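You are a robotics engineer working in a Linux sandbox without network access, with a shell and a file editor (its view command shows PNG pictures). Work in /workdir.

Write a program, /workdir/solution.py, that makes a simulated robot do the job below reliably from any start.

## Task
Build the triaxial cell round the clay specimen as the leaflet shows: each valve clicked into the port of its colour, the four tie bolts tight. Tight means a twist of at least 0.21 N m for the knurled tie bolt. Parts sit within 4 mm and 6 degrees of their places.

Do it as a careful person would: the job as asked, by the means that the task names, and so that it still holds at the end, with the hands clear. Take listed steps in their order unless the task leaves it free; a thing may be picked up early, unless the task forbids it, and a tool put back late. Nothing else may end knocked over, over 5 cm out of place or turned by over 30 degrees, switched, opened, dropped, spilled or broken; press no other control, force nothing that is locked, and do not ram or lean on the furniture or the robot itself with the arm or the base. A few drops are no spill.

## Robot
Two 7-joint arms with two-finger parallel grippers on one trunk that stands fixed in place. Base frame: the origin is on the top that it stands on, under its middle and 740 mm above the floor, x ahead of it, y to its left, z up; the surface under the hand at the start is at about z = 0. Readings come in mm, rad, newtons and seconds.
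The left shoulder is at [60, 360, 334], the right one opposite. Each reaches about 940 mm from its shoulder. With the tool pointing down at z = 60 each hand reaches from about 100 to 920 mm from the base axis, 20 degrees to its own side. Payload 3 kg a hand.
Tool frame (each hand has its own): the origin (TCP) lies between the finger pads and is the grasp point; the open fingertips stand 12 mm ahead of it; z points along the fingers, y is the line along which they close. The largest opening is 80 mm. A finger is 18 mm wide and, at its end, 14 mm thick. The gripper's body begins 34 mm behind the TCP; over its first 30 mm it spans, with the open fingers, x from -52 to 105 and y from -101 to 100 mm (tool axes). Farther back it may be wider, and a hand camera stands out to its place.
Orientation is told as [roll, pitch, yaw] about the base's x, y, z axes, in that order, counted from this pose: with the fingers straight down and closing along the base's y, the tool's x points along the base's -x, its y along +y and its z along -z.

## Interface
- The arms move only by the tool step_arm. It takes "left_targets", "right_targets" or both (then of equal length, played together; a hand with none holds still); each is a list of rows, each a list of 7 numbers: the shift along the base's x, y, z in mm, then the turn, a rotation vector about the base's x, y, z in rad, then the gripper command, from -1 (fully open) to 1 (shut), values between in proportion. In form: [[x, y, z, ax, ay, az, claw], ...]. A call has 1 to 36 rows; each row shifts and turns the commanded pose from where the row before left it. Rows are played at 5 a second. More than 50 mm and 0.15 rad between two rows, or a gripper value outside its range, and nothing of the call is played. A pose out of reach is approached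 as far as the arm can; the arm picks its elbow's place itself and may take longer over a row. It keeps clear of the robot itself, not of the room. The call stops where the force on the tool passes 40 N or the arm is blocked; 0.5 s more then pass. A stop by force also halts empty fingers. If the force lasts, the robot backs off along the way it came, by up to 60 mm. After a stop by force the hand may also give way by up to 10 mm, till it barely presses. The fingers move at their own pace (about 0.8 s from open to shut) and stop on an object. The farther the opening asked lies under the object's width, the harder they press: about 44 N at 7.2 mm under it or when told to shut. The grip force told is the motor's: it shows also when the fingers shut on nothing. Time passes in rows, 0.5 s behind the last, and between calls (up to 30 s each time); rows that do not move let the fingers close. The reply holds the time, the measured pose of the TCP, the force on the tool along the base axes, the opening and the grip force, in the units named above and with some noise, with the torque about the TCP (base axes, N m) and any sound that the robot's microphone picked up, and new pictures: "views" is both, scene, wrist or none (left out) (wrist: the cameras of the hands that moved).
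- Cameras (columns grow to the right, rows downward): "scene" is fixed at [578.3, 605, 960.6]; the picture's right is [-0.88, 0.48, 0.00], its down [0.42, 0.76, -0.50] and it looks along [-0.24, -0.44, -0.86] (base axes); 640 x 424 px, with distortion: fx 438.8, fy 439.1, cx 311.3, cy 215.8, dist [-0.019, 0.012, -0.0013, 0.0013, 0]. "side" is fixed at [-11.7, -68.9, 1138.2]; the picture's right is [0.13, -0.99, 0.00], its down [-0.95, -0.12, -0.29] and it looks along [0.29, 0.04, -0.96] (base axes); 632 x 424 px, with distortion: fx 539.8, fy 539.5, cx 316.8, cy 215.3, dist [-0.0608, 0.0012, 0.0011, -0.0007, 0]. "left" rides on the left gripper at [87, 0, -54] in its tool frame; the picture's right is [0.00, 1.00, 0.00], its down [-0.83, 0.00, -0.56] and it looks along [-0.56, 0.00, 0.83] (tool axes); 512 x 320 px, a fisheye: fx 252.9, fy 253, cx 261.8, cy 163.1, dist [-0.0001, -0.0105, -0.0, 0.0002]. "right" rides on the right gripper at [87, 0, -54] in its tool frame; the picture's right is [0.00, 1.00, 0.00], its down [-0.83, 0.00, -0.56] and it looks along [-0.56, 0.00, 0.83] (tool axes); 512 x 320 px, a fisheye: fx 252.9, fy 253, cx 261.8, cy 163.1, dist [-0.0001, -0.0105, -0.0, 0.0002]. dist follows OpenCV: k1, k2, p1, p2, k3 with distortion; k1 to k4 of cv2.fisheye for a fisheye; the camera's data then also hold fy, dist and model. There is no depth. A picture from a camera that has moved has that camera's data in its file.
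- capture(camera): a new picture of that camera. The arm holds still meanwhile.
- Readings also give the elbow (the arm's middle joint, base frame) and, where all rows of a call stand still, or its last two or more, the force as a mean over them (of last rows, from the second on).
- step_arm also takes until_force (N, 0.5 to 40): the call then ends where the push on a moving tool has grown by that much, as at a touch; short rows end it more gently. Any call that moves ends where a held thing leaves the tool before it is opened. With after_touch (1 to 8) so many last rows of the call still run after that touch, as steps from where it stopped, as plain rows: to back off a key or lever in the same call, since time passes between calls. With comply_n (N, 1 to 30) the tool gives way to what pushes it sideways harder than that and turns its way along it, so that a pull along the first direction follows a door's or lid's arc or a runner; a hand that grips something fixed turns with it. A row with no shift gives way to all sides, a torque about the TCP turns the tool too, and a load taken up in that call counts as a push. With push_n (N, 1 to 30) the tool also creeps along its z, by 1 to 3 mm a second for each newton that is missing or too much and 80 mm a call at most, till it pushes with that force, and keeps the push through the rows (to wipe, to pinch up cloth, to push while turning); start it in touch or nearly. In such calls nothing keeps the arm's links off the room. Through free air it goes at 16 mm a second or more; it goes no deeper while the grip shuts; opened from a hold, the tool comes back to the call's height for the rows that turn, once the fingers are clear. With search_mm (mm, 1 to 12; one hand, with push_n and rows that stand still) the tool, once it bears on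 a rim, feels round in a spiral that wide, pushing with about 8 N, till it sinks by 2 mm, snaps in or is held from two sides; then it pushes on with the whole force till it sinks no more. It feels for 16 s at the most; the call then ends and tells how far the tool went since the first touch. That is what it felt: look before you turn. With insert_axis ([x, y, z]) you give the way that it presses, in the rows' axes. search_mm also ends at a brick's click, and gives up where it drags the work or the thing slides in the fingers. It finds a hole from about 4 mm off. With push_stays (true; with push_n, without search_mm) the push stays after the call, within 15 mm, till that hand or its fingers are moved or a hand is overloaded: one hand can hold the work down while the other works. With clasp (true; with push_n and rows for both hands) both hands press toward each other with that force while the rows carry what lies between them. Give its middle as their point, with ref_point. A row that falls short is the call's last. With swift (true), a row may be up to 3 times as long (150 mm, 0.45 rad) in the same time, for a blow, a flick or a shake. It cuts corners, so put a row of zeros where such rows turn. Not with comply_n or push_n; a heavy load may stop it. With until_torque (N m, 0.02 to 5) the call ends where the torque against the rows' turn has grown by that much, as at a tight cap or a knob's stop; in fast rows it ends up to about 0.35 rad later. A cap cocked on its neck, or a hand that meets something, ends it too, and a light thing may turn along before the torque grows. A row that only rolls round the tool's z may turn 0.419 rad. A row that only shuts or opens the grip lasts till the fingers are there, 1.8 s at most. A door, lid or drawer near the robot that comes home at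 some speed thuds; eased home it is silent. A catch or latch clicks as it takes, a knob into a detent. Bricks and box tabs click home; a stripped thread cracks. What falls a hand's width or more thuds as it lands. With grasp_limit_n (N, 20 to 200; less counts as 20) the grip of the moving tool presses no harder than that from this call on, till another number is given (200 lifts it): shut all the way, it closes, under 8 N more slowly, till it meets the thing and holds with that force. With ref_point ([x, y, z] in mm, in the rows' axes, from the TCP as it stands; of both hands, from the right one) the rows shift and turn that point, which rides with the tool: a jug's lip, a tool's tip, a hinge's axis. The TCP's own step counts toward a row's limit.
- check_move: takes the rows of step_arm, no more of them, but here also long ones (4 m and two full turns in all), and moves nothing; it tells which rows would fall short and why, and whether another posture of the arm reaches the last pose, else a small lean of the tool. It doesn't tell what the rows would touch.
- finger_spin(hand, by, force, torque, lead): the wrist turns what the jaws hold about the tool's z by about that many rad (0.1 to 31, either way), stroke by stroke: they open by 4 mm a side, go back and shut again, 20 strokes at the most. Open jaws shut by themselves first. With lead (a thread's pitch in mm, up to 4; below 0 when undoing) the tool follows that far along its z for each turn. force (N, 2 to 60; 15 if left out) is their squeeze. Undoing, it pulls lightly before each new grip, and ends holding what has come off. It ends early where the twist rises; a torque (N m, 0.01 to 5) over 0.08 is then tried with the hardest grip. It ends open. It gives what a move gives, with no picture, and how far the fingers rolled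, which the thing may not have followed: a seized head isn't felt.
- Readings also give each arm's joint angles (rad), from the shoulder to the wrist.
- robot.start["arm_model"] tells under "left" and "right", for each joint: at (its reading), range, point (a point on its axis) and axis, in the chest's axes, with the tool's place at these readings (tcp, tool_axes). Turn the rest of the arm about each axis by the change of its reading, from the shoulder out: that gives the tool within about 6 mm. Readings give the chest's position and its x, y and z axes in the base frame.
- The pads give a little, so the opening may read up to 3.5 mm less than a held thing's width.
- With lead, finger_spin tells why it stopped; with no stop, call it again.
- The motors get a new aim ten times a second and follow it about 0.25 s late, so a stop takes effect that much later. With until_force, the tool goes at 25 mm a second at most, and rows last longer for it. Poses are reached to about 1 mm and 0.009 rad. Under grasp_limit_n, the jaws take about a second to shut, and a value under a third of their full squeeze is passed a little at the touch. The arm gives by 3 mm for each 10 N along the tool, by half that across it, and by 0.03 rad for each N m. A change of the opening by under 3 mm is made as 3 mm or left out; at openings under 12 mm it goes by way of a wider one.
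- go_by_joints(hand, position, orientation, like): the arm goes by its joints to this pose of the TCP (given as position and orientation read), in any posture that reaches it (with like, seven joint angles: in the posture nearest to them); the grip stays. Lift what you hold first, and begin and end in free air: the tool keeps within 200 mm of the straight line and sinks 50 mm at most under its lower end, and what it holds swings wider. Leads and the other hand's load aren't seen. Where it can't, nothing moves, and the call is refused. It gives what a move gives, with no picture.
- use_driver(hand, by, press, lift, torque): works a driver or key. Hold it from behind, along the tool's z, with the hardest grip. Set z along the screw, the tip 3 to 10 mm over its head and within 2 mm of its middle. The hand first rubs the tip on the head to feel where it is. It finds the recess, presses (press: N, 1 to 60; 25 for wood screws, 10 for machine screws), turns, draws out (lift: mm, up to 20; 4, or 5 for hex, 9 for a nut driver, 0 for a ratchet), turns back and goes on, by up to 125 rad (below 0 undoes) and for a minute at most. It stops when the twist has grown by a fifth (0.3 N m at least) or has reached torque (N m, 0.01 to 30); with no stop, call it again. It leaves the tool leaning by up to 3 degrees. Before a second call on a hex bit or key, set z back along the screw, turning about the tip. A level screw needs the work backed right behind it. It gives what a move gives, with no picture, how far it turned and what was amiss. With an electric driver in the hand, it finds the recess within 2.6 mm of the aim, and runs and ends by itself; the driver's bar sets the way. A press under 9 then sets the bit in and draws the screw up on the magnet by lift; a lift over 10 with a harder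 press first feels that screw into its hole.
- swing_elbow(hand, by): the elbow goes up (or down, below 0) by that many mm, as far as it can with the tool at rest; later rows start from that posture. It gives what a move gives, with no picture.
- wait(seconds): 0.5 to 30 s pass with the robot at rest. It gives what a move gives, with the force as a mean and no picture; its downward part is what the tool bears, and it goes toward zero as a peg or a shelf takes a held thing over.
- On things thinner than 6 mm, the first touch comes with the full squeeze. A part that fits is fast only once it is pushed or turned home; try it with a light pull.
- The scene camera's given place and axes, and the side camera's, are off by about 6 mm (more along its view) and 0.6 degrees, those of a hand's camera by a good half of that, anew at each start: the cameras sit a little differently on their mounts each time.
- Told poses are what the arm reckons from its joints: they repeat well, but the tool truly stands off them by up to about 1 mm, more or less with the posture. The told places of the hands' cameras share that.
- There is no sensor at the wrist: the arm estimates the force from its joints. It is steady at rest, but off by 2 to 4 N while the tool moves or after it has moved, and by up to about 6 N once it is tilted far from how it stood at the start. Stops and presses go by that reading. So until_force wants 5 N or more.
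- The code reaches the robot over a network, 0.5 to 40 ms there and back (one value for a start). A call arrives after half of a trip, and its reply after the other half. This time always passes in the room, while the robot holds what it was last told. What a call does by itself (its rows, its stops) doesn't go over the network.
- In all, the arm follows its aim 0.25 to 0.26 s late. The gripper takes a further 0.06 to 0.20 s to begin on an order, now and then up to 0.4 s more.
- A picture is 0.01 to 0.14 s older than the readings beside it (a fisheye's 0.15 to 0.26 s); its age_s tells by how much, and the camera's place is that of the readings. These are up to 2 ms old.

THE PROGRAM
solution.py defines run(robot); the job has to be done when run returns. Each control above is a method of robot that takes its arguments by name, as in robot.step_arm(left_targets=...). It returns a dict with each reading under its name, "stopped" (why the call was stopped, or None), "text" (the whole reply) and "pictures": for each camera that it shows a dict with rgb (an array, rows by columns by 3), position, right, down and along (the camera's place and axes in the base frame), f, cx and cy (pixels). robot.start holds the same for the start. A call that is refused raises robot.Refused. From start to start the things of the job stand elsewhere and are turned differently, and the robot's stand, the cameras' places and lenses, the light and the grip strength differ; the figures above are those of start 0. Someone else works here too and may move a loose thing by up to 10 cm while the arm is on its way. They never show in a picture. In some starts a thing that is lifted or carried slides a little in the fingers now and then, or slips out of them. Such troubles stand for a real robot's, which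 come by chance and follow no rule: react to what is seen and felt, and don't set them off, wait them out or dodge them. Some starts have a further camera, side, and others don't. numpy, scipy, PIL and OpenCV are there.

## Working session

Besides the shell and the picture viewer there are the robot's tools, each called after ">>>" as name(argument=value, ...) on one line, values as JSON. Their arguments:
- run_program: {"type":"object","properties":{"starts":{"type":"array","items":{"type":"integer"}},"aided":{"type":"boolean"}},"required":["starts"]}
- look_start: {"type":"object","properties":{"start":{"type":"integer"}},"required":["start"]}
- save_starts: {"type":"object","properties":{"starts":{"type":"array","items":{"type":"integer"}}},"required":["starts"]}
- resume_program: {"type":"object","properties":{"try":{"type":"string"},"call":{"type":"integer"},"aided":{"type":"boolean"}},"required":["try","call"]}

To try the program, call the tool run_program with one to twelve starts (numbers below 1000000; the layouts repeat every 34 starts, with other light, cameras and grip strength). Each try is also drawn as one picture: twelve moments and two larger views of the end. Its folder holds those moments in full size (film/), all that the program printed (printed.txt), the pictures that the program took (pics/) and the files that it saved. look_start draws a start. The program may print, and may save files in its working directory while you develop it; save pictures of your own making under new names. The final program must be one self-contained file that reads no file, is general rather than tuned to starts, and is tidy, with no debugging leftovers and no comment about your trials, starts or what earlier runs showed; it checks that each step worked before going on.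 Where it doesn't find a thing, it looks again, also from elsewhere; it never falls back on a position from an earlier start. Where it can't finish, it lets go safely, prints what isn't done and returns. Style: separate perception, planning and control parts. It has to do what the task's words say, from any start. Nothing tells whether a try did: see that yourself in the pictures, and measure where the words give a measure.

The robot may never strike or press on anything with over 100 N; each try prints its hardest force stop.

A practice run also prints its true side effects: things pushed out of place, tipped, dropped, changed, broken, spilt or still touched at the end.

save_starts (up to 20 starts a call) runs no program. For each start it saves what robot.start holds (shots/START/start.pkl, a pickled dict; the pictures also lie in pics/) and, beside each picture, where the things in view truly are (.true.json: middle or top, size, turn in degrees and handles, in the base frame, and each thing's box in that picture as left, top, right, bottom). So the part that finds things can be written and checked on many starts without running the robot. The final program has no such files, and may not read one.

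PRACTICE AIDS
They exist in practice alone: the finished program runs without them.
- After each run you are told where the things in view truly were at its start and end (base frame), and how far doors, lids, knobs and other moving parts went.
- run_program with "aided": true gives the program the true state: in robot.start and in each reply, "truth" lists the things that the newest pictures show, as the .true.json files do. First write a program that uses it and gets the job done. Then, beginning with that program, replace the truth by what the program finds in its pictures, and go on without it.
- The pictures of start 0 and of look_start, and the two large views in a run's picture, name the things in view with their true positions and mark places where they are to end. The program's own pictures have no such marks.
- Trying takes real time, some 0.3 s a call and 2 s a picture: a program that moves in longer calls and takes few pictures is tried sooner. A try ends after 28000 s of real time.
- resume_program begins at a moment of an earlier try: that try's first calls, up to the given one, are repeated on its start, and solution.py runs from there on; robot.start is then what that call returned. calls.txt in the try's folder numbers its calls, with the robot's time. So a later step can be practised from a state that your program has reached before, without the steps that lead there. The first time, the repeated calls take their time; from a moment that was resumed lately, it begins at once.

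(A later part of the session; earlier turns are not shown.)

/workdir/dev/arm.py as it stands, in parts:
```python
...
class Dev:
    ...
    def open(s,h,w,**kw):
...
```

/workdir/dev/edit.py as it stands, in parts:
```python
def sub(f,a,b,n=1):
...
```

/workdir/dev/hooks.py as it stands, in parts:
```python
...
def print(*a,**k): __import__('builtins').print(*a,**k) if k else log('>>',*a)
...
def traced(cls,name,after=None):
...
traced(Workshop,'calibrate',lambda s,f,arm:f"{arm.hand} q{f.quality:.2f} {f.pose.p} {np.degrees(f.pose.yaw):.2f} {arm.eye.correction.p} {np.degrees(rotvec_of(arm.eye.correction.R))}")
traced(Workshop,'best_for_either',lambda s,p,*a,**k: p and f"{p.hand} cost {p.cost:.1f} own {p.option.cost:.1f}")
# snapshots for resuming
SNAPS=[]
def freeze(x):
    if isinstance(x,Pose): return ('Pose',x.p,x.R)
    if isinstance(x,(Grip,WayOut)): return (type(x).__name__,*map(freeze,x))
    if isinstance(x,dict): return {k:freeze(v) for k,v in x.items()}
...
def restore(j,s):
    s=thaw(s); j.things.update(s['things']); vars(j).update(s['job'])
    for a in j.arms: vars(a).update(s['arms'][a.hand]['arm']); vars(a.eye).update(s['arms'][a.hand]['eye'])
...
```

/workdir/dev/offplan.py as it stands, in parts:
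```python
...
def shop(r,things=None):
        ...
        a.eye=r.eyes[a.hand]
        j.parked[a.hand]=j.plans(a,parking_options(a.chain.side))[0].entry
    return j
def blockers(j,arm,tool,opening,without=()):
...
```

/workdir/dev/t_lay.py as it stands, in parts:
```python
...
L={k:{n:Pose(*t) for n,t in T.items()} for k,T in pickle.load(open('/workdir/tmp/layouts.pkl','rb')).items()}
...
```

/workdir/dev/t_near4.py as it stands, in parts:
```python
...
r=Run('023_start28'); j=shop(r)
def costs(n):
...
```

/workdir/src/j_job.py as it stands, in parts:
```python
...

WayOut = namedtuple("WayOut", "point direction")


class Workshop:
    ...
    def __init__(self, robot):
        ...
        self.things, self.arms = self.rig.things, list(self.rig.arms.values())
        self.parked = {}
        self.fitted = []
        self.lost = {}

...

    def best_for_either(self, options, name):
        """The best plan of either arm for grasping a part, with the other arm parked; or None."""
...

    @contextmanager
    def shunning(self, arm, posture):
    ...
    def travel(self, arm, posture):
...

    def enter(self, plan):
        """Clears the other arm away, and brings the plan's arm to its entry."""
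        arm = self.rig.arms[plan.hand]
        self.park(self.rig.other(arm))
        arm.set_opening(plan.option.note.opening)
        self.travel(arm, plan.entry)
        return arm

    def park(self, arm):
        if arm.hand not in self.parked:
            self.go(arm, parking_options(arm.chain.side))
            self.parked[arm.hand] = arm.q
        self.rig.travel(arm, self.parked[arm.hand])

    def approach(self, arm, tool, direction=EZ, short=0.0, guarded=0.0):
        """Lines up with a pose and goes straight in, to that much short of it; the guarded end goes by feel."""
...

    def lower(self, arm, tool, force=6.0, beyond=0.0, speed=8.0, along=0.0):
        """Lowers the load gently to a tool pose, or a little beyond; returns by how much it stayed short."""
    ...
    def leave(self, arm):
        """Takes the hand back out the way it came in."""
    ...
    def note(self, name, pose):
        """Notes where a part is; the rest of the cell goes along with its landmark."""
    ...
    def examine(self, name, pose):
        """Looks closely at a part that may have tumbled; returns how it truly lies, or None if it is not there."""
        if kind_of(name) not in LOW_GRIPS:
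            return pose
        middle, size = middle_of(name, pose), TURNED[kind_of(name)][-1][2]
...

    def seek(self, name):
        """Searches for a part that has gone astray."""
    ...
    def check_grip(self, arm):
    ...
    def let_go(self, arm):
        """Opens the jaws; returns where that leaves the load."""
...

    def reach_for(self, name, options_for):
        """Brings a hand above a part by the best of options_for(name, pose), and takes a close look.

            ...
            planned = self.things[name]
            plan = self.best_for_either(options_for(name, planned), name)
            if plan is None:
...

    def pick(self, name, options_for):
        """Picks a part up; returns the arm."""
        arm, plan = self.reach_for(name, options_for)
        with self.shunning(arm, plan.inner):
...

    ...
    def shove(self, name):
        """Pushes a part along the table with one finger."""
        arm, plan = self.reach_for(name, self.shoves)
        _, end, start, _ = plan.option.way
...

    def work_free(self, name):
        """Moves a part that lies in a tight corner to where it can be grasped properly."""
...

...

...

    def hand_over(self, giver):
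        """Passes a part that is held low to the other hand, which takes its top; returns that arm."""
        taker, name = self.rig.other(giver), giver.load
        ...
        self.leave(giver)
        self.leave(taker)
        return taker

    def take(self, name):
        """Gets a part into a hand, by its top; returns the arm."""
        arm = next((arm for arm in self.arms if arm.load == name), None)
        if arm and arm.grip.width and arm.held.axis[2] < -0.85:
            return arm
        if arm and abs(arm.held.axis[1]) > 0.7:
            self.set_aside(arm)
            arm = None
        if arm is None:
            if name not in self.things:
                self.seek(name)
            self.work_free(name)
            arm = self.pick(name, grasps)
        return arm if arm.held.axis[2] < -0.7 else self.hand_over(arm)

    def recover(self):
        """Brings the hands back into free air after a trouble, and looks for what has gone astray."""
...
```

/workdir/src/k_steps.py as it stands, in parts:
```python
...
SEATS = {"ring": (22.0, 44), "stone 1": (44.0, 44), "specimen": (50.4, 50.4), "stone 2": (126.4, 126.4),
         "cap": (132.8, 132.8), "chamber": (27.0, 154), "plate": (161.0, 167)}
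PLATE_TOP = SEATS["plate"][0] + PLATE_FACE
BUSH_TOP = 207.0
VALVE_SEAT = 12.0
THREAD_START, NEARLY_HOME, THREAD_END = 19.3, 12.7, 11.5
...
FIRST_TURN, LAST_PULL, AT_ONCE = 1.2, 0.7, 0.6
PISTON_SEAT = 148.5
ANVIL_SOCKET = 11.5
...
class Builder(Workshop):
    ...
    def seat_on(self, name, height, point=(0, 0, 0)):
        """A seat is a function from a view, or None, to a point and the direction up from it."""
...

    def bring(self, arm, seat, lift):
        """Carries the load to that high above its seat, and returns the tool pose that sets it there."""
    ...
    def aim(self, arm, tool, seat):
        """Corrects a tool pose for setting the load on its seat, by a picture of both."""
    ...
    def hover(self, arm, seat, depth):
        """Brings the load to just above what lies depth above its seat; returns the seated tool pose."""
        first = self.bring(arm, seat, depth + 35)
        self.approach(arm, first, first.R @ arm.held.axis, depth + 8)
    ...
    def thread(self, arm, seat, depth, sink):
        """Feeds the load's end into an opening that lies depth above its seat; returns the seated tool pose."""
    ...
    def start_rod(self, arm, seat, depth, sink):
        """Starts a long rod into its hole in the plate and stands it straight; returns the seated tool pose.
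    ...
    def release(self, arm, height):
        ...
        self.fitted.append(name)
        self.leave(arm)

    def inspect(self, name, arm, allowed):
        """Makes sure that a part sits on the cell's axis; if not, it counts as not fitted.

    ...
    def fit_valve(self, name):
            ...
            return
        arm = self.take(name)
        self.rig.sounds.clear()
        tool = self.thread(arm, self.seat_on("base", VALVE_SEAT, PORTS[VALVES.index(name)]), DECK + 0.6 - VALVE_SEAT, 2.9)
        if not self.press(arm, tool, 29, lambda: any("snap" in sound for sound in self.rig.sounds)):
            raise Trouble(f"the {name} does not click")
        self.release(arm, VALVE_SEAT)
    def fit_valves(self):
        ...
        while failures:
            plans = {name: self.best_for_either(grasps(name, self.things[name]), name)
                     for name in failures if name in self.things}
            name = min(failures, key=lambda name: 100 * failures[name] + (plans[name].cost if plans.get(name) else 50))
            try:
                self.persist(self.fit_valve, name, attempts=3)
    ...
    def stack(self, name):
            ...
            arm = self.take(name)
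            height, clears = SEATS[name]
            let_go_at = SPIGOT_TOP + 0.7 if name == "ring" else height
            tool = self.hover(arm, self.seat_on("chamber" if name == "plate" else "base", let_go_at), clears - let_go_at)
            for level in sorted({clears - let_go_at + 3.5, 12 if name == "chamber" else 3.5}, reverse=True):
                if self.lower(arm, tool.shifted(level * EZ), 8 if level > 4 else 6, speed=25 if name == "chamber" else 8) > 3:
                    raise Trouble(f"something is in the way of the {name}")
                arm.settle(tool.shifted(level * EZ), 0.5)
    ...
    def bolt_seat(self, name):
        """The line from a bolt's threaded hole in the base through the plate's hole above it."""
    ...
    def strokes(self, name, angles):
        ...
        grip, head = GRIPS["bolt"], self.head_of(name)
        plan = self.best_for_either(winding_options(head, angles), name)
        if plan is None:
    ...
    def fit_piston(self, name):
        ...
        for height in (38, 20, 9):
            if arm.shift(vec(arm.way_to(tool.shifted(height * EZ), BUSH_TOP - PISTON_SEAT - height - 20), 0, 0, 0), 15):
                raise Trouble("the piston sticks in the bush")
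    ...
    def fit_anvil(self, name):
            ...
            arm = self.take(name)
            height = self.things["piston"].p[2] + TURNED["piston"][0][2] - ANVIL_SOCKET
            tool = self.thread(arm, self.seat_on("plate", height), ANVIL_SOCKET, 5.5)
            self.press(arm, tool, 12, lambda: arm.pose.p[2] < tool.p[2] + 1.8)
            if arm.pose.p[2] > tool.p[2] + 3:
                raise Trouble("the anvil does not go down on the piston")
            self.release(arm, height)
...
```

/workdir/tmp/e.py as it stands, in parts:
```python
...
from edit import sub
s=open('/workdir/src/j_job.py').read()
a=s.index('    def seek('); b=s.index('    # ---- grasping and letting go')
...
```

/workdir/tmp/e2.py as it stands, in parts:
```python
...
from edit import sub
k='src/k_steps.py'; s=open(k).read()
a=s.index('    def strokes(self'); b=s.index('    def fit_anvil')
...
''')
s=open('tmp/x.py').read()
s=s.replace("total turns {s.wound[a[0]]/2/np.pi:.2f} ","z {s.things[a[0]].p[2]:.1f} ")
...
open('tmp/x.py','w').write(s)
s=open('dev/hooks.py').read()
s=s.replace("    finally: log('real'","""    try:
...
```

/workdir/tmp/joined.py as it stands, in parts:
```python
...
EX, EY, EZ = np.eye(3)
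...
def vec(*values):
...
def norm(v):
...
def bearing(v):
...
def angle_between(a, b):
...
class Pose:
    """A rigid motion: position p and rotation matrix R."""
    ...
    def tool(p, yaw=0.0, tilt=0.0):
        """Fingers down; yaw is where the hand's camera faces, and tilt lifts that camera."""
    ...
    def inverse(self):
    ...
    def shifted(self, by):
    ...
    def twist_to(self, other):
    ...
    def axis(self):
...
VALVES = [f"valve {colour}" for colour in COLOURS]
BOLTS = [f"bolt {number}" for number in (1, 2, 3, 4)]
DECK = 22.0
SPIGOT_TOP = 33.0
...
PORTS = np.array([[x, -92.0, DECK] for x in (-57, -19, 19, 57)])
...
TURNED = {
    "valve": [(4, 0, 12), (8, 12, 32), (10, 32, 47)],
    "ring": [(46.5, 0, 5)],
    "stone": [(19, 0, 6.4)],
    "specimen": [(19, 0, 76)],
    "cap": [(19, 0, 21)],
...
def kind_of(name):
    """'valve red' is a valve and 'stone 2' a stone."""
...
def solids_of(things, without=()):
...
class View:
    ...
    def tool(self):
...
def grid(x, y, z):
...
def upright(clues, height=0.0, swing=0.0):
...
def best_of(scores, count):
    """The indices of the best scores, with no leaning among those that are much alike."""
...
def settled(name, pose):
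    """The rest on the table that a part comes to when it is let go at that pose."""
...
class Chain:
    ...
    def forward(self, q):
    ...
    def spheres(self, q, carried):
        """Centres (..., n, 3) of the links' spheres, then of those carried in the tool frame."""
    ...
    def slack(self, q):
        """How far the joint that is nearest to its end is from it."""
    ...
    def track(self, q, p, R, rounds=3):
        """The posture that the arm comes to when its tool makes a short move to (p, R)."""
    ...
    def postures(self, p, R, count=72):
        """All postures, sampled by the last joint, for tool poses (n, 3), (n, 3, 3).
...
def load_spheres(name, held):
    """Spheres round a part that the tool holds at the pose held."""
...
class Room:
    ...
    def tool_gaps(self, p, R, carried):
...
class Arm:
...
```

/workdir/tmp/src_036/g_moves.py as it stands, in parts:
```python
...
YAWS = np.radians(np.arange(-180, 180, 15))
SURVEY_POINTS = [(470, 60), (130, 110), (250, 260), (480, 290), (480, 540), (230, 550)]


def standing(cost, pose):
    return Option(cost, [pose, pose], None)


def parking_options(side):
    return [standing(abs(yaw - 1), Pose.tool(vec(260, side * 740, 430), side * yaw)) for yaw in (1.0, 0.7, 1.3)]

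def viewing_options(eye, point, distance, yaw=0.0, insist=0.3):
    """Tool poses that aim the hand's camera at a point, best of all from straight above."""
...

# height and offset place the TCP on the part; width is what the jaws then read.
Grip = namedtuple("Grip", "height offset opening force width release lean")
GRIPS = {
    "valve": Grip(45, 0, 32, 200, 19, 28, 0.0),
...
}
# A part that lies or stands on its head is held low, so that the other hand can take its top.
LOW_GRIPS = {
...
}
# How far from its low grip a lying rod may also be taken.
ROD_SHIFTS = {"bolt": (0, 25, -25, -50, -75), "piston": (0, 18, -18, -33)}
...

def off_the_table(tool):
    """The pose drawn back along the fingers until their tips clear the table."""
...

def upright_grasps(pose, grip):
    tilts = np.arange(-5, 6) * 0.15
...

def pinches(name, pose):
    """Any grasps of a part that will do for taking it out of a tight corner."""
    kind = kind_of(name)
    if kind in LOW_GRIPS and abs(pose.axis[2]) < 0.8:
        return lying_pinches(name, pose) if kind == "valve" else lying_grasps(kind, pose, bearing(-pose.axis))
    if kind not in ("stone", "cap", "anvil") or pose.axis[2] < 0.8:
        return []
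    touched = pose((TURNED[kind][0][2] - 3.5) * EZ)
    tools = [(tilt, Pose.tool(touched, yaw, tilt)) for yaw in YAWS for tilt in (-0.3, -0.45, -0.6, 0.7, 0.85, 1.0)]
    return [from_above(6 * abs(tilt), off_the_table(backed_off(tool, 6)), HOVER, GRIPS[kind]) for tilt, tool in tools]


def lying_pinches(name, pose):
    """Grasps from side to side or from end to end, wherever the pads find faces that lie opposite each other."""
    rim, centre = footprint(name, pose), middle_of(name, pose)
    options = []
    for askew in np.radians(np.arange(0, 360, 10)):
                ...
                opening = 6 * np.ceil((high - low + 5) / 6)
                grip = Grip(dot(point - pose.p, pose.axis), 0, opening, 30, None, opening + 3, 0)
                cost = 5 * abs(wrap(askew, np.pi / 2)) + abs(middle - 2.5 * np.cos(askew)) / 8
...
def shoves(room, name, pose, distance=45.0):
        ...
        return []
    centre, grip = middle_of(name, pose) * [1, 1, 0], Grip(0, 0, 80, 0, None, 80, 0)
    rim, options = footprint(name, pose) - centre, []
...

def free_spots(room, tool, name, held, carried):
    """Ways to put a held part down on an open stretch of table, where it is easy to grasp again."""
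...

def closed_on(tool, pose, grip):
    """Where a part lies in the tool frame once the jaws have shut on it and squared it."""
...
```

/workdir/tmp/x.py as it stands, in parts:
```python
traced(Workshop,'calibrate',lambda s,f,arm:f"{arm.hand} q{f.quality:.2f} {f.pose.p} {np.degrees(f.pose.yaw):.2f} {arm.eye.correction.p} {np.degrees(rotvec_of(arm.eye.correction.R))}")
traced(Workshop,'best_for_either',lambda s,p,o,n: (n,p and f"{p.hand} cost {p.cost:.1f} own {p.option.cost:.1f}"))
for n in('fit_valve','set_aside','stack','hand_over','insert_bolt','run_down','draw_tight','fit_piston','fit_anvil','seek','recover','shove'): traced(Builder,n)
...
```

```bash
cd /workdir/dev; cat > t_s4.py <<'E'
from t_lay import *
T=L[4]; j.things.clear(); j.things.update(T); base=T['base']; l,r=j.arms
s=l.spheres(j.parked['left']); c=vec(153,215,309); d=norm(s[:,:3]-c)-s[:,3]-52
print(np.c_[s,d][:len(l.chain.links)][:14].round())
t=Pose.tool(vec(base(PORTS[0])[:2],57),np.radians(120)); _,Q=l.chain.postures(t.p[None],t.R[None]); Q=Q[l.chain.slack(Q)>0.04]
for q in Q:
    out=[]
    for dz in (11,22,33,45):
        q2=l.chain.track(q,t.p+dz*EZ,t.R); out.append((l.chain.slack(q2).round(2),np.abs(q2-q).max().round(2),norm(l.chain.forward(q2)[0]-t.p-dz*EZ).round(1))); q=q2
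    print(q,*[tuple(map(float,o)) for o in out])
for p in ((260,740,430),(330,800,430),(380,780,400),(400,850,430),(250,900,400)):
    q=j.plans(l,[standing(abs(yaw - 1), Pose.tool(vec(p), yaw)) for yaw in (1.0, 0.7, 1.3)])[0].entry; s=l.spheres(q); print(p,q,(norm(s[:,:3]-c)-s[:,3]-52).min())
E
python3 t_s4.py
```

```text
[[ 94. 296. 334.  60.  -8.]
 [ 60. 360. 334.  60.  62.]
 [ 26. 424. 334.  60. 133.]
 [ 15. 336. 432.  63. 106.]
 [ -1. 328. 467.  63. 133.]
 [-17. 319. 502.  63. 163.]
 [-33. 311. 537.  63. 195.]
 [-49. 302. 572.  63. 228.]
 [ 15. 324. 661.  58. 283.]
 [-30. 357. 648.  58. 300.]
 [-76. 390. 635.  58. 325.]
 [  4. 428. 712.  61. 367.]
 [ 27. 456. 704.  61. 366.]
 [ 49. 483. 695.  61. 368.]]
[ 2.99  0.09 -2.1   2.9  -2.87 -0.3  -0.43] (0.07, 0.47, 0.0) (0.11, 0.28, 0.0) (0.08, 0.33, 0.0) (-0.12, 0.53, 0.0)
[ 2.93  0.11 -2.06  2.9  -2.82 -0.3  -0.5 ] (0.09, 0.43, 0.0) (0.12, 0.28, 0.0) (-0.01, 0.34, 0.0) (-0.06, 0.54, 0.1)
[ 2.84 -0.02 -1.81  2.87 -3.22 -0.29  0.06] (0.1, 0.4, 0.0) (0.13, 0.28, 0.0) (-0.09, 0.36, 0.0) (-0.36, 0.51, 7.0)
[ 2.09 -0.08 -0.99  2.89 -3.37 -0.3   0.27] (0.11, 0.37, 0.0) (0.12, 0.27, 0.0) (-0.14, 0.37, 0.0) (-0.51, 0.51, 0.0)
[ 2.23 -0.11 -1.09  2.91 -3.47 -0.3   0.42] (0.12, 0.34, 0.0) (0.07, 0.26, 0.0) (-0.18, 0.36, 0.0) (-0.61, 0.61, 0.1)
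[ 2.16 -0.09 -1.04  2.9  -3.41 -0.3   0.33] (0.13, 0.31, 0.0) (0.03, 0.25, 0.0) (-0.2, 0.33, 0.0) (-0.55, 0.49, 0.0)
[ 2.04 -0.07 -0.95  2.89 -3.34 -0.3   0.24] (0.13, 0.28, 0.0) (-0.0, 0.23, 0.0) (-0.22, 0.3, 0.0) (-0.48, 0.37, 0.0)
[ 1.92 -0.06 -0.84  2.89 -3.3  -0.3   0.18] (0.11, 0.25, 0.0) (-0.04, 0.22, 0.0) (-0.23, 0.27, 0.0) (-0.44, 0.29, 0.0)
[ 1.8  -0.05 -0.74  2.89 -3.27 -0.29  0.13] (0.07, 0.22, 0.0) (-0.07, 0.2, 0.0) (-0.24, 0.23, 0.0) (-0.4, 0.24, 0.0)
[ 1.69 -0.05 -0.64  2.89 -3.24 -0.29  0.1 ] (0.02, 0.2, 0.0) (-0.1, 0.18, 0.0) (-0.24, 0.2, 0.0) (-0.38, 0.19, 0.0)
[ 1.59 -0.04 -0.55  2.89 -3.22 -0.29  0.07] (-0.02, 0.17, 0.0) (-0.13, 0.16, 0.0) (-0.25, 0.17, 0.0) (-0.36, 0.15, 0.0)
[ 0.4  -0.05  0.56  2.89  3.23 -0.29 -0.16] (-0.02, 0.17, 0.0) (-0.13, 0.16, 0.0) (-0.25, 0.18, 0.0) (-0.36, 0.16, 0.0)
[ 0.3  -0.05  0.66  2.89  3.25 -0.29 -0.19] (0.03, 0.2, 0.0) (-0.1, 0.18, 0.0) (-0.24, 0.21, 0.0) (-0.38, 0.2, 0.0)
[ 0.19 -0.05  0.76  2.89  3.27 -0.29 -0.23] (0.07, 0.23, 0.0) (-0.07, 0.2, 0.0) (-0.24, 0.24, 0.0) (-0.41, 0.24, 0.0)
[ 0.07 -0.06  0.86  2.89  3.3  -0.3  -0.27] (0.12, 0.26, 0.0) (-0.03, 0.22, 0.0) (-0.23, 0.27, 0.0) (-0.44, 0.3, 0.0)
[-0.05 -0.07  0.96  2.89  3.35 -0.3  -0.34] (0.13, 0.29, 0.0) (0.0, 0.24, 0.0) (-0.21, 0.3, 0.0) (-0.49, 0.39, 0.0)
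[-0.17 -0.09  1.05  2.9   3.42 -0.3  -0.44] (0.13, 0.31, 0.0) (0.04, 0.25, 0.0) (-0.2, 0.33, 0.0) (-0.56, 0.51, 0.0)
[-0.23 -0.11  1.08  2.9   3.47 -0.3  -0.51] (0.12, 0.34, 0.0) (0.08, 0.26, 0.0) (-0.17, 0.36, 0.0) (-0.61, 0.61, 0.1)
[-0.06 -0.08  0.96  2.89  3.36 -0.3  -0.35] (0.11, 0.37, 0.0) (0.12, 0.27, 0.0) (-0.14, 0.37, 0.0) (-0.5, 0.51, 0.5)
[-0.93  0.03  1.97  2.88  3.06 -0.29  0.07] (0.1, 0.4, 0.0) (0.13, 0.28, 0.0) (-0.08, 0.35, 0.0) (-0.2, 0.59, 5.3)
[-0.94  0.1   2.08  2.9   2.84 -0.3   0.38] (0.09, 0.44, 0.0) (0.12, 0.28, 0.0) (0.0, 0.34, 0.0) (0.02, 0.54, 0.1)
[-0.97  0.09  2.09  2.9   2.86 -0.3   0.35] (0.07, 0.47, 0.0) (0.11, 0.28, 0.0) (0.1, 0.33, 0.0) (0.0, 0.52, 0.0)
[-0.16 -0.09  1.04  2.9  -2.87 -0.3  -0.43] (0.07, 0.47, 0.0) (0.11, 0.28, 0.0) (0.08, 0.33, 0.0) (-0.01, 0.53, 0.0)
[-0.22 -0.11  1.08  2.9  -2.82 -0.3  -0.5 ] (0.09, 0.43, 0.0) (0.12, 0.28, 0.0) (-0.01, 0.34, 0.0) (0.04, 0.54, 0.1)
[-0.31  0.02  1.34  2.87 -3.22 -0.29  0.05] (0.1, 0.4, 0.0) (0.13, 0.28, 0.0) (-0.09, 0.36, 0.0) (-0.36, 0.5, 6.9)
[-1.06  0.08  2.16  2.89 -3.37 -0.3   0.27] (0.11, 0.37, 0.0) (0.12, 0.27, 0.0) (-0.14, 0.37, 0.0) (-0.5, 0.51, 0.0)
[-0.91  0.11  2.05  2.9  -3.47 -0.3   0.42] (0.12, 0.34, 0.0) (0.07, 0.26, 0.0) (-0.18, 0.35, 0.0) (-0.61, 0.61, 0.1)
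[-0.99  0.09  2.1   2.9  -3.41 -0.3   0.33] (0.13, 0.31, 0.0) (0.03, 0.25, 0.0) (-0.2, 0.33, 0.0) (-0.55, 0.49, 0.0)
[-1.11  0.07  2.2   2.89 -3.34 -0.3   0.24] (0.13, 0.28, 0.0) (-0.0, 0.23, 0.0) (-0.22, 0.3, 0.0) (-0.48, 0.37, 0.0)
[-1.23  0.06  2.3   2.89 -3.3  -0.3   0.17] (0.11, 0.25, 0.0) (-0.04, 0.22, 0.0) (-0.23, 0.27, 0.0) (-0.44, 0.29, 0.0)
[-1.34  0.05  2.4   2.89 -3.27 -0.29  0.13] (0.07, 0.22, 0.0) (-0.07, 0.2, 0.0) (-0.24, 0.23, 0.0) (-0.4, 0.24, 0.0)
[-1.45  0.05  2.5   2.89 -3.24 -0.29  0.1 ] (0.02, 0.19, 0.0) (-0.1, 0.18, 0.0) (-0.24, 0.2, 0.0) (-0.38, 0.19, 0.0)
[-2.84  0.05 -2.48  2.89  3.25 -0.29 -0.19] (0.03, 0.2, 0.0) (-0.1, 0.18, 0.0) (-0.24, 0.21, 0.0) (-0.38, 0.2, 0.0)
[-2.95  0.05 -2.38  2.89  3.27 -0.29 -0.23] (0.07, 0.23, 0.0) (-0.07, 0.2, 0.0) (-0.24, 0.24, 0.0) (-0.41, 0.24, 0.0)
[-3.07  0.06 -2.28  2.89  3.31 -0.3  -0.28] (0.12, 0.26, 0.0) (-0.04, 0.22, 0.0) (-0.23, 0.27, 0.0) (-0.44, 0.3, 0.0)
[-3.19  0.08 -2.18  2.89  3.35 -0.3  -0.34] (0.13, 0.29, 0.0) (-0.02, 0.24, 0.0) (-0.22, 0.3, 0.0) (-0.49, 0.39, 0.0)
[-3.31  0.09 -2.09  2.9   3.42 -0.3  -0.44] (0.13, 0.31, 0.0) (-0.09, 0.25, 0.0) (-0.32, 0.33, 0.0) (-0.56, 0.51, 0.0)
[-3.37  0.11 -2.06  2.91  3.47 -0.3  -0.51] (0.1, 0.34, 0.0) (-0.16, 0.26, 0.0) (-0.42, 0.36, 0.0) (-0.61, 0.61, 0.1)
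[-3.2   0.08 -2.18  2.89  3.36 -0.3  -0.35] (0.05, 0.37, 0.0) (-0.22, 0.27, 0.0) (-0.53, 0.37, 0.0) (-0.5, 0.51, 0.5)
[-4.08 -0.02 -1.16  2.88  3.06 -0.29  0.07] (-0.01, 0.4, 0.0) (-0.28, 0.28, 0.0) (-0.62, 0.35, 0.0) (-1.22, 0.6, 5.3)
[-4.09 -0.1  -1.06  2.9   2.84 -0.3   0.37] (-0.06, 0.44, 0.0) (-0.34, 0.28, 0.0) (-0.69, 0.34, 0.0) (-1.22, 0.54, 0.1)
[-4.11 -0.09 -1.05  2.9   2.86 -0.3   0.35] (-0.12, 0.47, 0.0) (-0.4, 0.28, 0.0) (-0.73, 0.33, 0.0) (-1.25, 0.52, 0.0)
(260, 740, 430) [-0.49 -0.48 -0.5   2.24 -0.23  1.34  0.12] -8.2979618106002
(330, 800, 430) [-0.53 -0.16 -0.46  1.98 -0.07  1.31  0.04] -8.607180473059799
(380, 780, 400) [-0.48 -0.11 -0.42  2.01 -0.05  1.23  0.12] -8.277146807759536
(400, 850, 430) [-0.21  0.15 -0.82  1.68  0.11  1.36 -0.04] -1.1338790941324106
(250, 900, 400) [-0.23  0.07 -1.03  1.85  0.06  1.26 -0.28] -2.0745258100680815
```

View /workdir/start0/pics/000_scene.png

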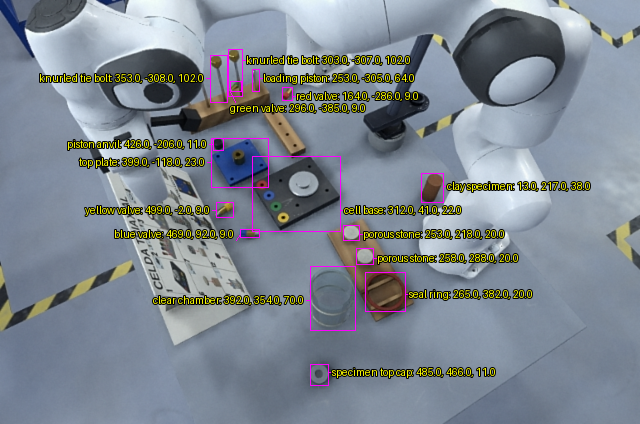

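```bash
cd /workdir; cp -r src tmp/src_037; python3 - <<'E'
import sys,re; sys.path.insert(0,'dev')
from edit import sub
G='src/g_moves.py'; J='src/j_job.py'; K='src/k_steps.py'
def cut(f,a,b,new):
    f='/workdir/'+f; s=open(f).read(); i=s.index(a); k=s.index(b,i); open(f,'w').write(s[:i]+new+s[k:])
sub(G,'''SURVEY_POINTS = [(470, 60), (130, 110), (250, 260), (480, 290), (480, 540), (230, 550)]
''','''SURVEY_POINTS = [(470, 60), (130, 110), (250, 260), (480, 290), (480, 540), (230, 550)]
# Postures in which an arm points away from the table, with its broad shoulder turned either way.
PARKING = np.array([[-0.5, -0.48, -0.5, 2.24, -0.23, 1.33, 0.1], [-1.9, -0.35, 0.0, 2.1, 0.0, 1.35, 0.0]])
# How far a hand can tilt either way with its fingertips on the table.
LOW_TILTS = (-0.45, 0.8)
''')
cut(G,'def parking_options','def viewing_options','''def parking_posture(chain, now, point):
    """The posture that leaves the other hand most room above a point; of two that leave enough, the nearer."""
    links = chain.spheres(PARKING, np.zeros((0, 4)))[:, chain.link_of == 0]
    room = np.minimum(norm((links - point)[..., :2]).min(-1), 175)
    return PARKING[np.argmax(room - norm(PARKING - now))]


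''')
sub(G,'''# height and offset place the TCP on the part; width is what the jaws then read.
Grip = namedtuple("Grip", "height offset opening force width release lean")''','''# height and offset place the TCP on the part; width is what the jaws then read.
# A grip serves to "fit" the part, to "pass" it to the other hand, or only to "shift" it on the table.
Grip = namedtuple("Grip", "height offset opening force width release lean use", defaults=[0.0, "fit"])''')
cut(G,'# A part that lies or stands on its head is held low','# How far from its low grip','''# A long part that lies or stands on its head is held low, so that the other hand can take its top.
LOW_GRIPS = {
    "valve": Grip(19, 0, 28, 200, 15, 28, use="pass"),
    "specimen": Grip(32, 0, 52, 20, 37.8, 48, use="pass"),
    "bolt": Grip(125, 0, 22, 200, 7.5, 20, use="pass"),
    "piston": Grip(58, 0, 26, 200, 11.5, 24, use="pass"),
}
# A short one is tipped over instead.
STUBBY = ("cap", "anvil")
''')
cut(G,'def off_the_table','def upright_grasps','''def off_the_table(tool, level=0.0):
    """The pose drawn back along the fingers until their tips clear the table, or another level."""
    return tool.shifted(max(level + tip_depth(tool) + 1.5 - tool.p[2], 0) * tool.axis / tool.axis[2])


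def grasps(name, pose):
    """The ways to grasp a part, whether it stands, lies or stands on its head."""
    kind, upness = kind_of(name), pose.axis[2]
    if upness > 0.8:
        return upright_grasps(pose, GRIPS[kind])
    if kind in STUBBY:
        return tipping_grasps(kind, pose)
    if kind not in LOW_GRIPS:
        return []
    if upness < -0.8:
        return upright_grasps(pose, LOW_GRIPS[kind]._replace(height=LOW_GRIPS[kind].height - 4))
    return lying_grasps(kind, pose, bearing(pose.axis), LOW_GRIPS[kind])


def lying_grasps(kind, pose, yaw, low_grip):
    options = []
    for shift, askew, tilt in itertools.product(ROD_SHIFTS.get(kind, (0,)), (0, 0.2, -0.2), (0, 0.15, -0.15, 0.3, -0.3)):
        grip = low_grip._replace(height=low_grip.height + shift)
        tool = off_the_table(Pose.tool(pose(grip.height * EZ) + 5 * EZ, yaw + askew, tilt))
        options.append(from_above(abs(shift) / 20 + 5 * abs(askew) + 10 * abs(tilt), tool, note=grip))
    return options


def righting_tilt(held):
    """The tilt in which a hand on the table holds its load most nearly upright."""
    return np.clip(np.arctan2(held.axis[0], -held.axis[2]), *LOW_TILTS)


def tipping_grasps(kind, pose):
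    """Grasps of a short part, best of all those from which it can be turned farthest towards upright."""
    grip = GRIPS[kind]._replace(height=TURNED[kind][0][2] / 2, use="shift")
    level = lowest_point(solids_of({kind: pose}))
    yaws = YAWS if pose.axis[2] < -0.8 else bearing(pose.axis) + vec(0, np.pi)
    options = []
    for yaw, tilt in itertools.product(yaws, np.linspace(*LOW_TILTS, 8)):
        tool = off_the_table(backed_off(Pose.tool(middle_of(kind, pose), yaw, tilt), 4), level)
        gain = abs(righting_tilt(tool.inverse() * pose) - tilt)
        options.append(from_above(8 * (np.ptp(LOW_TILTS) - gain), tool, note=grip))
    return options


''')
cut(G,'def pinches','def lying_pinches','''def pinches(name, pose):
    """Any grasps of a part that will do for taking it out of a tight corner."""
    kind, options = kind_of(name), grasps(name, pose)
    if kind == "valve" and abs(pose.axis[2]) < 0.8:
        options += lying_pinches(name, pose)
    elif kind in LOW_GRIPS and abs(pose.axis[2]) < 0.8:
        options += lying_grasps(kind, pose, bearing(-pose.axis), LOW_GRIPS[kind]._replace(use="shift"))
    elif kind in ("stone", *STUBBY) and pose.axis[2] > 0.8:
        touched = pose((TURNED[kind][0][2] - 3.5) * EZ)
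        for yaw, tilt in itertools.product(YAWS, (-0.3, -0.45, -0.6, 0.7, 0.85, 1.0)):
            tool = off_the_table(backed_off(Pose.tool(touched, yaw, tilt), 6))
            options.append(from_above(6 * abs(tilt), tool, HOVER, GRIPS[kind]._replace(use="shift")))
    return options


''')
sub(G,'30, None, opening + 3, 0)','30, None, opening + 3, use="shift")')
sub(G,'Grip(0, 0, 80, 0, None, 80, 0)','Grip(0, 0, 80, 0, None, 80)')
cut(G,'def free_spots','def closed_on','''def open_spots(room, near, count=10):
    """Points on the table with room round them for a part and a hand, the most open and nearest first."""
    spots = grid(np.arange(120, 501, 20), np.arange(-440, 441, 20), 0)
    gaps = room.tool_gaps(spots, np.eye(3), np.array([[0, 0, 10, 10], [0, 0, 70, 45], [0, 0, 150, 80.0]]))
    cost = np.maximum(vec(50, 25, 40) - gaps, 0).sum(-1) / 8 + norm((spots - near)[:, :2]) / 120
    for _ in range(count):
        spot = spots[cost.argmin()]
        cost[norm(spots - spot) < 70] = np.inf
        yield spot


def laying_options(room, spot, name, held):
    """Ways to put a held part down on a spot of the table: upright, if it can stand and the hand can turn it so."""
    stands = kind_of(name) not in LOW_GRIPS or kind_of(name) == "specimen" and held.axis[2] < -0.7
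    load, options = load_spheres(name, held), []
    for yaw in YAWS:
        tool = Pose.tool(spot, yaw, righting_tilt(held) if stands else 0.0)
        solids = solids_of({name: tool * held})
        lift = max(0.5 - lowest_point(solids), tip_depth(tool) + 1.5)
        tool = tool.shifted(vec((spot - solids[0].pose.p)[:2], lift))
        clear = room.tool_gaps(tool.p, tool.R, load).min()
        if clear > 8:
            options.append(from_above(max(35 - clear, 0) / 5, tool))
    return options


''')
# ---- Workshop
sub(J,'''        self.parked = {}
        self.fitted = []''','''        self.able = self.arms
        self.fitted = []''')
cut(J,'    def best_for_either','    @contextmanager','''    def best_of(self, arms, options, without, opening=None):
        """The best plan that any of the arms can follow, with the other arm parked; or None.

        The jaws are as wide as each option's note says, unless an opening is given.
        """
        plans = []
        for arm, width in itertools.product(arms, sorted({opening or option.note.opening for option in options})):
            group = [option for option in options if opening or option.note.opening == width]
            other = self.rig.other(arm)
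            parked = parking_posture(other.chain, other.q, group[0].way[0].p)
            plans += [(plan, parked) for plan in self.plans(arm, group, without, width, False, parked)[:1]]
        return min((Errand(*plan, parked) for plan, parked in plans), key=lambda plan: plan.cost, default=None)

''')
cut(J,'    def enter','    def approach','''    def enter(self, plan):
        """Clears the other arm away, and brings the plan's arm to its entry."""
        arm = self.rig.arms[plan.hand]
        self.park(self.rig.other(arm), plan.parked)
        if not arm.load:
            arm.set_opening(plan.option.note.opening)
        self.travel(arm, plan.entry)
        return arm

    def park(self, arm, posture=PARKING[0]):
        if arm.distance_from(posture) > 20:
            self.rig.travel(arm, posture)

''')
sub(J,'''WayOut = namedtuple("WayOut", "point direction")
''','''WayOut = namedtuple("WayOut", "point direction")
Errand = namedtuple("Errand", [*Plan._fields, "parked"])
''')
sub(J,'if kind_of(name) not in LOW_GRIPS:\n            return pose','if kind_of(name) not in (*LOW_GRIPS, *STUBBY):\n            return pose')
sub(J,'def reach_for(self, name, options_for):','def reach_for(self, name, options_for, arms):')
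sub(J,'self.best_for_either(options_for(name, planned), name)','self.best_of(arms, options_for(name, planned), [name])')
sub(J,'''    def pick(self, name, options_for):
        """Picks a part up; returns the arm."""
        arm, plan = self.reach_for(name, options_for)''','''    def pick(self, name, options_for, arms):
        arm, plan = self.reach_for(name, options_for, arms)''')
sub(J,'''        self.leave(arm)
        self.check_grip(arm)
        return arm
''','''        self.leave(arm)
        self.check_grip(arm)
''')
sub(J,'self.reach_for(name, self.shoves)','self.reach_for(name, self.shoves, self.arms)')
cut(J,'    def work_free','    def hand_over','''    def pickers(self, name, pose):
        """The arms that are to pick a part up, so that it ends in a hand that is able to fit it."""
        if pose.axis[2] > 0.8:
            return self.able
        return self.arms if kind_of(name) in STUBBY else [self.rig.other(arm) for arm in self.able]

    def cost_of(self, name, pose, options_for=grasps, arms=None):
        plan = self.best_of(arms or self.pickers(name, pose), options_for(name, pose), [name])
        return plan.cost if plan else np.inf

    def get_at(self, name):
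        """Picks a part up as it is wanted; in a tight corner it makes do with any grasp, or else with a shove."""
        if name not in self.things:
            self.seek(name)
        pose = self.things[name]
        direct, pinched, shoved = self.cost_of(name, pose), np.inf, np.inf
        if direct > 7:
            pinched = self.cost_of(name, pose, pinches, self.arms) + 2
            shoved = self.cost_of(name, pose, self.shoves, self.arms) + 6
        if direct <= min(pinched, shoved):
            self.pick(name, grasps, self.pickers(name, pose))
        elif pinched <= shoved:
            self.pick(name, pinches, self.arms)
        else:
            self.shove(name)

    def laying_plan(self, arm):
        """A plan for putting the load down on an open stretch of table, where it is easy to grasp again."""
        name, room = arm.load, self.rig.room(arm, other_q=PARKING[0])
        best, least = None, np.inf
        for spot in open_spots(room, arm.pose.p):
            plan = self.best_of([arm], laying_options(room, spot, name, arm.held), [], arm.grip.release)
            cost = plan.cost + min(self.cost_of(name, settled(name, plan.option.way[0] * arm.held)), 50) if plan else np.inf
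            if cost < least:
                best, least = plan, cost
            if least < 8:
                break
        if best is None:
            raise Trouble(f"there is no room to put the {name} down")
        return best

    def set_aside(self, arm):
        name, plan = arm.load, self.laying_plan(arm)
        self.enter(plan)
        self.approach(arm, plan.option.way[0], short=20)
        self.lower(arm, plan.option.way[0], speed=15)
        pose = self.let_go(arm)
        self.things[name] = settled(name, pose)
        self.leave(arm)
        if angle_between(pose.axis, self.things[name].axis) > 0.25:
            self.lost[name] = self.things[name]
            self.seek(name)

''')
sub(J,'''        """Passes a part that is held low to the other hand, which takes its top; returns that arm."""''','''        """Passes a part that is held low to the other hand, which takes its top."""''')
sub(J,'''        self.leave(taker)
        return taker
''','''        self.leave(taker)
''')
cut(J,'    def take(self','    def recover','''    def take(self, name):
        """Gets a part, by its top, into a hand that is able to fit it; returns that arm."""
        for _ in range(12):
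            arm = next((arm for arm in self.arms if arm.load == name), None)
            if arm is None:
                self.get_at(name)
            elif arm.grip.use == "fit" and arm in self.able and arm.held.axis[2] < -0.7:
                return arm
            elif arm.grip.use == "pass" and self.rig.other(arm) in self.able:
                self.hand_over(arm)
            else:
                self.set_aside(arm)
        raise Trouble(f"the {name} does not come into a hand as it should")

''')
# ---- Builder
cut(K,'    def bring','    def aim','''    def setting_plan(self, arm, name, held, seat, depth):
        """A plan for setting a held part on its seat, from well above what lies depth above that; or None."""
        beneath = [part for part in ["base"] + self.fitted if kind_of(part) not in ("valve", "bolt")]
        yaw = self.things["base"].yaw if name == "plate" else None
        options = setting_options(held, seat(None)[0], depth + 35, yaw, FIRST_TURN if name in BOLTS else 0.0)
        return self.best_of([arm], options, beneath + [name], GRIPS[kind_of(name)].width)

    def fetch(self, name, seat, depth):
        """Gets a part into a hand that has room to set it on its seat; returns that arm."""
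        grip = GRIPS[kind_of(name)]
        held = Pose.tool([0, grip.offset, grip.height]).inverse()
        self.able = [arm for arm in self.arms if self.setting_plan(arm, name, held, seat, depth)] or self.arms
        return self.take(name)

    def bring(self, arm, seat, depth):
        """Carries the load to above its seat, and returns the tool pose that sets it there."""
        for _ in range(3):
            plan = self.setting_plan(arm, arm.load, arm.held, seat, depth)
            if plan is None:
                raise Trouble(f"the {arm.hand} hand has no room to fit the {arm.load}")
            self.enter(plan)
            tool = self.aim(arm, plan.option.way[-2], seat)
            change = plan.option.way[-2].twist_to(tool)
            if norm(change[:3]) < 12 and norm(change[3:]) < 0.2:
                return tool
        raise Trouble(f"the {arm.load} does not come to its place")

''')
sub(K,'first = self.bring(arm, seat, depth + 35)','first = self.bring(arm, seat, depth)')
sub(K,'''        arm = self.take(name)
        self.rig.sounds.clear()
        tool = self.thread(arm, self.seat_on("base", VALVE_SEAT, PORTS[VALVES.index(name)]), DECK + 0.6 - VALVE_SEAT, 2.9)
''','''        seat, depth = self.seat_on("base", VALVE_SEAT, PORTS[VALVES.index(name)]), DECK + 0.6 - VALVE_SEAT
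        arm = self.fetch(name, seat, depth)
        self.rig.sounds.clear()
        tool = self.thread(arm, seat, depth, 2.9)
''')
sub(K,'''            plans = {name: self.best_for_either(grasps(name, self.things[name]), name)
                     for name in failures if name in self.things}
            name = min(failures, key=lambda name: 100 * failures[name] + (plans[name].cost if plans.get(name) else 50))
''','''            costs = {name: self.cost_of(name, self.things[name], arms=self.arms) for name in failures if name in self.things}
            name = min(failures, key=lambda name: 100 * failures[name] + min(costs.get(name, 50), 50))
''')
sub(K,'''            arm = self.take(name)
            height, clears = SEATS[name]
            let_go_at = SPIGOT_TOP + 0.7 if name == "ring" else height
            tool = self.hover(arm, self.seat_on("chamber" if name == "plate" else "base", let_go_at), clears - let_go_at)
''','''            height, clears = SEATS[name]
            let_go_at = SPIGOT_TOP + 0.7 if name == "ring" else height
            seat = self.seat_on("chamber" if name == "plate" else "base", let_go_at)
            arm = self.fetch(name, seat, clears - let_go_at)
            tool = self.hover(arm, seat, clears - let_go_at)
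''')
sub(K,'''        arm = self.take(name)
        depth = PLATE_TOP - THREAD_START
        tool = self.start_rod(arm, self.bolt_seat(name), depth, 8.0)
''','''        seat, depth = self.bolt_seat(name), PLATE_TOP - THREAD_START
        arm = self.fetch(name, seat, depth + 6)
        tool = self.start_rod(arm, seat, depth, 8.0)
''')
sub(K,'self.best_for_either(winding_options(head, angles), name)','self.best_of(self.arms, winding_options(head, angles), [name])')
sub(K,'''        arm = self.take(name)
        tool = self.start_rod(arm, self.seat_on("plate", PISTON_SEAT), BUSH_TOP - PISTON_SEAT, 5.0)
''','''        seat, depth = self.seat_on("plate", PISTON_SEAT), BUSH_TOP - PISTON_SEAT
        arm = self.fetch(name, seat, depth + 6)
        tool = self.start_rod(arm, seat, depth, 5.0)
''')
sub(K,'BUSH_TOP - PISTON_SEAT - height - 20)','depth - height - 20)')
sub(K,'''            arm = self.take(name)
            height = self.things["piston"].p[2] + TURNED["piston"][0][2] - ANVIL_SOCKET
            tool = self.thread(arm, self.seat_on("plate", height), ANVIL_SOCKET, 5.5)
''','''            height = self.things["piston"].p[2] + TURNED["piston"][0][2] - ANVIL_SOCKET
            seat = self.seat_on("plate", height)
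            arm = self.fetch(name, seat, ANVIL_SOCKET)
            tool = self.thread(arm, seat, ANVIL_SOCKET, 5.5)
''')
sub(J,'def best_of(self, arms','def best_plan(self, arms')
for f in(J,K): sub(f,'self.best_of(','self.best_plan(',0)
sub('dev/hooks.py',"traced(Workshop,'best_for_either',lambda s,p,*a,**k: p and f\"{p.hand} cost {p.cost:.1f} own {p.option.cost:.1f}\")\n",'')
sub('dev/hooks.py',"if isinstance(x,(Grip,WayOut)):","if isinstance(x,Arm): return x.hand\n    if isinstance(x,(Grip,WayOut)):")
sub('dev/hooks.py',"vars(j).update(s['job'])","vars(j).update(s['job']); j.able=j.arms")
sub('tmp/x.py',"""traced(Workshop,'best_for_either',lambda s,p,o,n: (n,p and f"{p.hand} cost {p.cost:.1f} own {p.option.cost:.1f}"))""","""traced(Workshop,'reach_for',lambda s,r,n,f,a: f"{n} {f.__name__} {r[1].hand} cost {r[1].cost:.1f} own {r[1].option.cost:.1f} park {r[1].parked[0]} able {[a.hand for a in s.able]}")
traced(Workshop,'laying_plan',lambda s,p,a: f"{p.hand} cost {p.cost:.1f} at {p.option.way[0].p}")""")
sub('dev/offplan.py',"        j.parked[a.hand]=j.plans(a,parking_options(a.chain.side))[0].entry\n","    j.parked={h:PARKING[0] for h in r.chains}; j.best_for_either=lambda o,n:j.best_plan(j.arms,o,[n])\n")
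E
./build.sh; cd dev; cat > t_s4.py <<'E'
from t_lay import *
for a in j.arms:
    for q in PARKING: t=a.chain.pose(q); print(a.hand,t.p,t.axis,a.chain.spheres(q,np.zeros((0,4)))[:3].round().tolist())
T=L[4]; j.things.clear(); j.things.update(T); base=T['base']
for n,p in zip(VALVES,PORTS):
    held=Pose.tool([0,0,45]).inverse(); print(n,[(lambda p:p and (round(p.cost,1),p.parked[0]))(j.setting_plan(a,n,held,j.seat_on('base',12,p),10)) for a in j.arms])
E
python3 t_s4.py
```

```text
2640 solution.py
left [255.02 743.52 430.  ] [ 0.  0. -1.] [[95.0, 297.0, 334.0], [60.0, 360.0, 334.0], [25.0, 423.0, 334.0]]
left [-88.14 793.62 468.54] [-0.01  0.04 -1.  ] [[128.0, 383.0, 334.0], [60.0, 360.0, 334.0], [-8.0, 337.0, 334.0]]
right [ 255.03 -743.43  430.  ] [ 0. -0. -1.] [[25.0, -423.0, 334.0], [60.0, -360.0, 334.0], [95.0, -297.0, 334.0]]
right [ -88.08 -793.57  468.54] [-0.01 -0.04 -1.  ] [[-8.0, -337.0, 334.0], [60.0, -360.0, 334.0], [128.0, -383.0, 334.0]]
valve red [None, (np.float64(0.8), np.float64(-1.9))]
valve blue [(np.float64(2.7), np.float64(-0.5)), (np.float64(0.4), np.float64(-1.9))]
valve green [(np.float64(2.3), np.float64(-0.5)), (np.float64(0.6), np.float64(-1.9))]
valve yellow [(np.float64(2.7), np.float64(-0.5)), (np.float64(0.4), np.float64(-0.5))]
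```

```bash
cd /workdir/dev; time python3 t_near4.py 2>&1 | cut -c1-400
```

```text
1 valve blue: - r7.7(5.2) r8.8(7.6) | valve green: - l3.6(2.4) l5.6(4.0) | valve yellow: l8.1(4.0) l2.6(1.9) l2.4(1.3)
2 valve blue: - r0.3(0.0) r0.5(0.2) | valve yellow: - r0.4(0.0) r2.2(1.1)
3 valve red: - r1.2(0.0) l1.9(0.8) | valve blue: - l3.6(2.7) l1.8(1.0)
12 valve red: - r2.5(1.9) l5.0(3.7) | valve blue: - r18.8(6.8) - | valve green: - r5.7(5.0) r9.4(7.3) | valve yellow: - l3.3(1.8) l8.4(7.2)
5 valve red: - l2.7(1.8) l4.6(3.7) | valve green: - l1.7(1.0) r6.5(6.1) | valve yellow: - l5.8(4.5) l17.5(9.2)
6 valve red: - l1.7(1.0) l3.8(3.0) | valve green: - l1.0(0.0) l0.7(0.0) | specimen: r9.4(4.8) r9.4(4.8) -
7 valve red: - r1.8(0.2) r1.0(0.3) | valve green: l8.6(1.0) l4.6(3.6) l1.5(0.4) | specimen: - - -
8 valve red: - r7.7(2.8) r9.5(6.2)
0 valve red: - - l14.2(8.9) | valve green: - r4.7(1.8) r3.8(1.9)
4 valve red: - - - | valve blue: - r8.4(5.3) l24.1(13.1) | valve yellow: - l3.1(2.3) l2.7(1.3) | stone 1: - r4.8(2.7) - | stone 2: - l5.0(1.8) -
10 valve green: - l3.6(2.7) l3.4(1.9) | anvil: - - -
11 valve red: - r0.4(0.0) r1.0(0.8) | valve yellow: r13.9(4.0) r3.0(1.8) r1.7(1.0)
25 valve red: - - r11.8(8.7)
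anvil (171, -359) ['-', '-', 'l18.1(12.8)']
anvil (186, -295) ['l4.3(3.6)']
anvil (99, -40) ['r12.0(3.6)', 'r6.9(5.1)', 'l3.9(3.0)']
stone 1 (194, 378, 17) ['-', 'r9.4(5.1)', '-']
stone 1 (188, 308, 17) ['-', 'r3.6(2.7)', '-']
stone 1 (203, 385, 17) ['-', 'l4.5(1.8)', '-']
stone 1 (210, 356, 17) ['-', 'r3.8(2.7)', '-']
ring (186, 425, 17) ['l4.0(1.2)']
real	5m37.204s
user	6m29.463s
sys	0m9.002s
```

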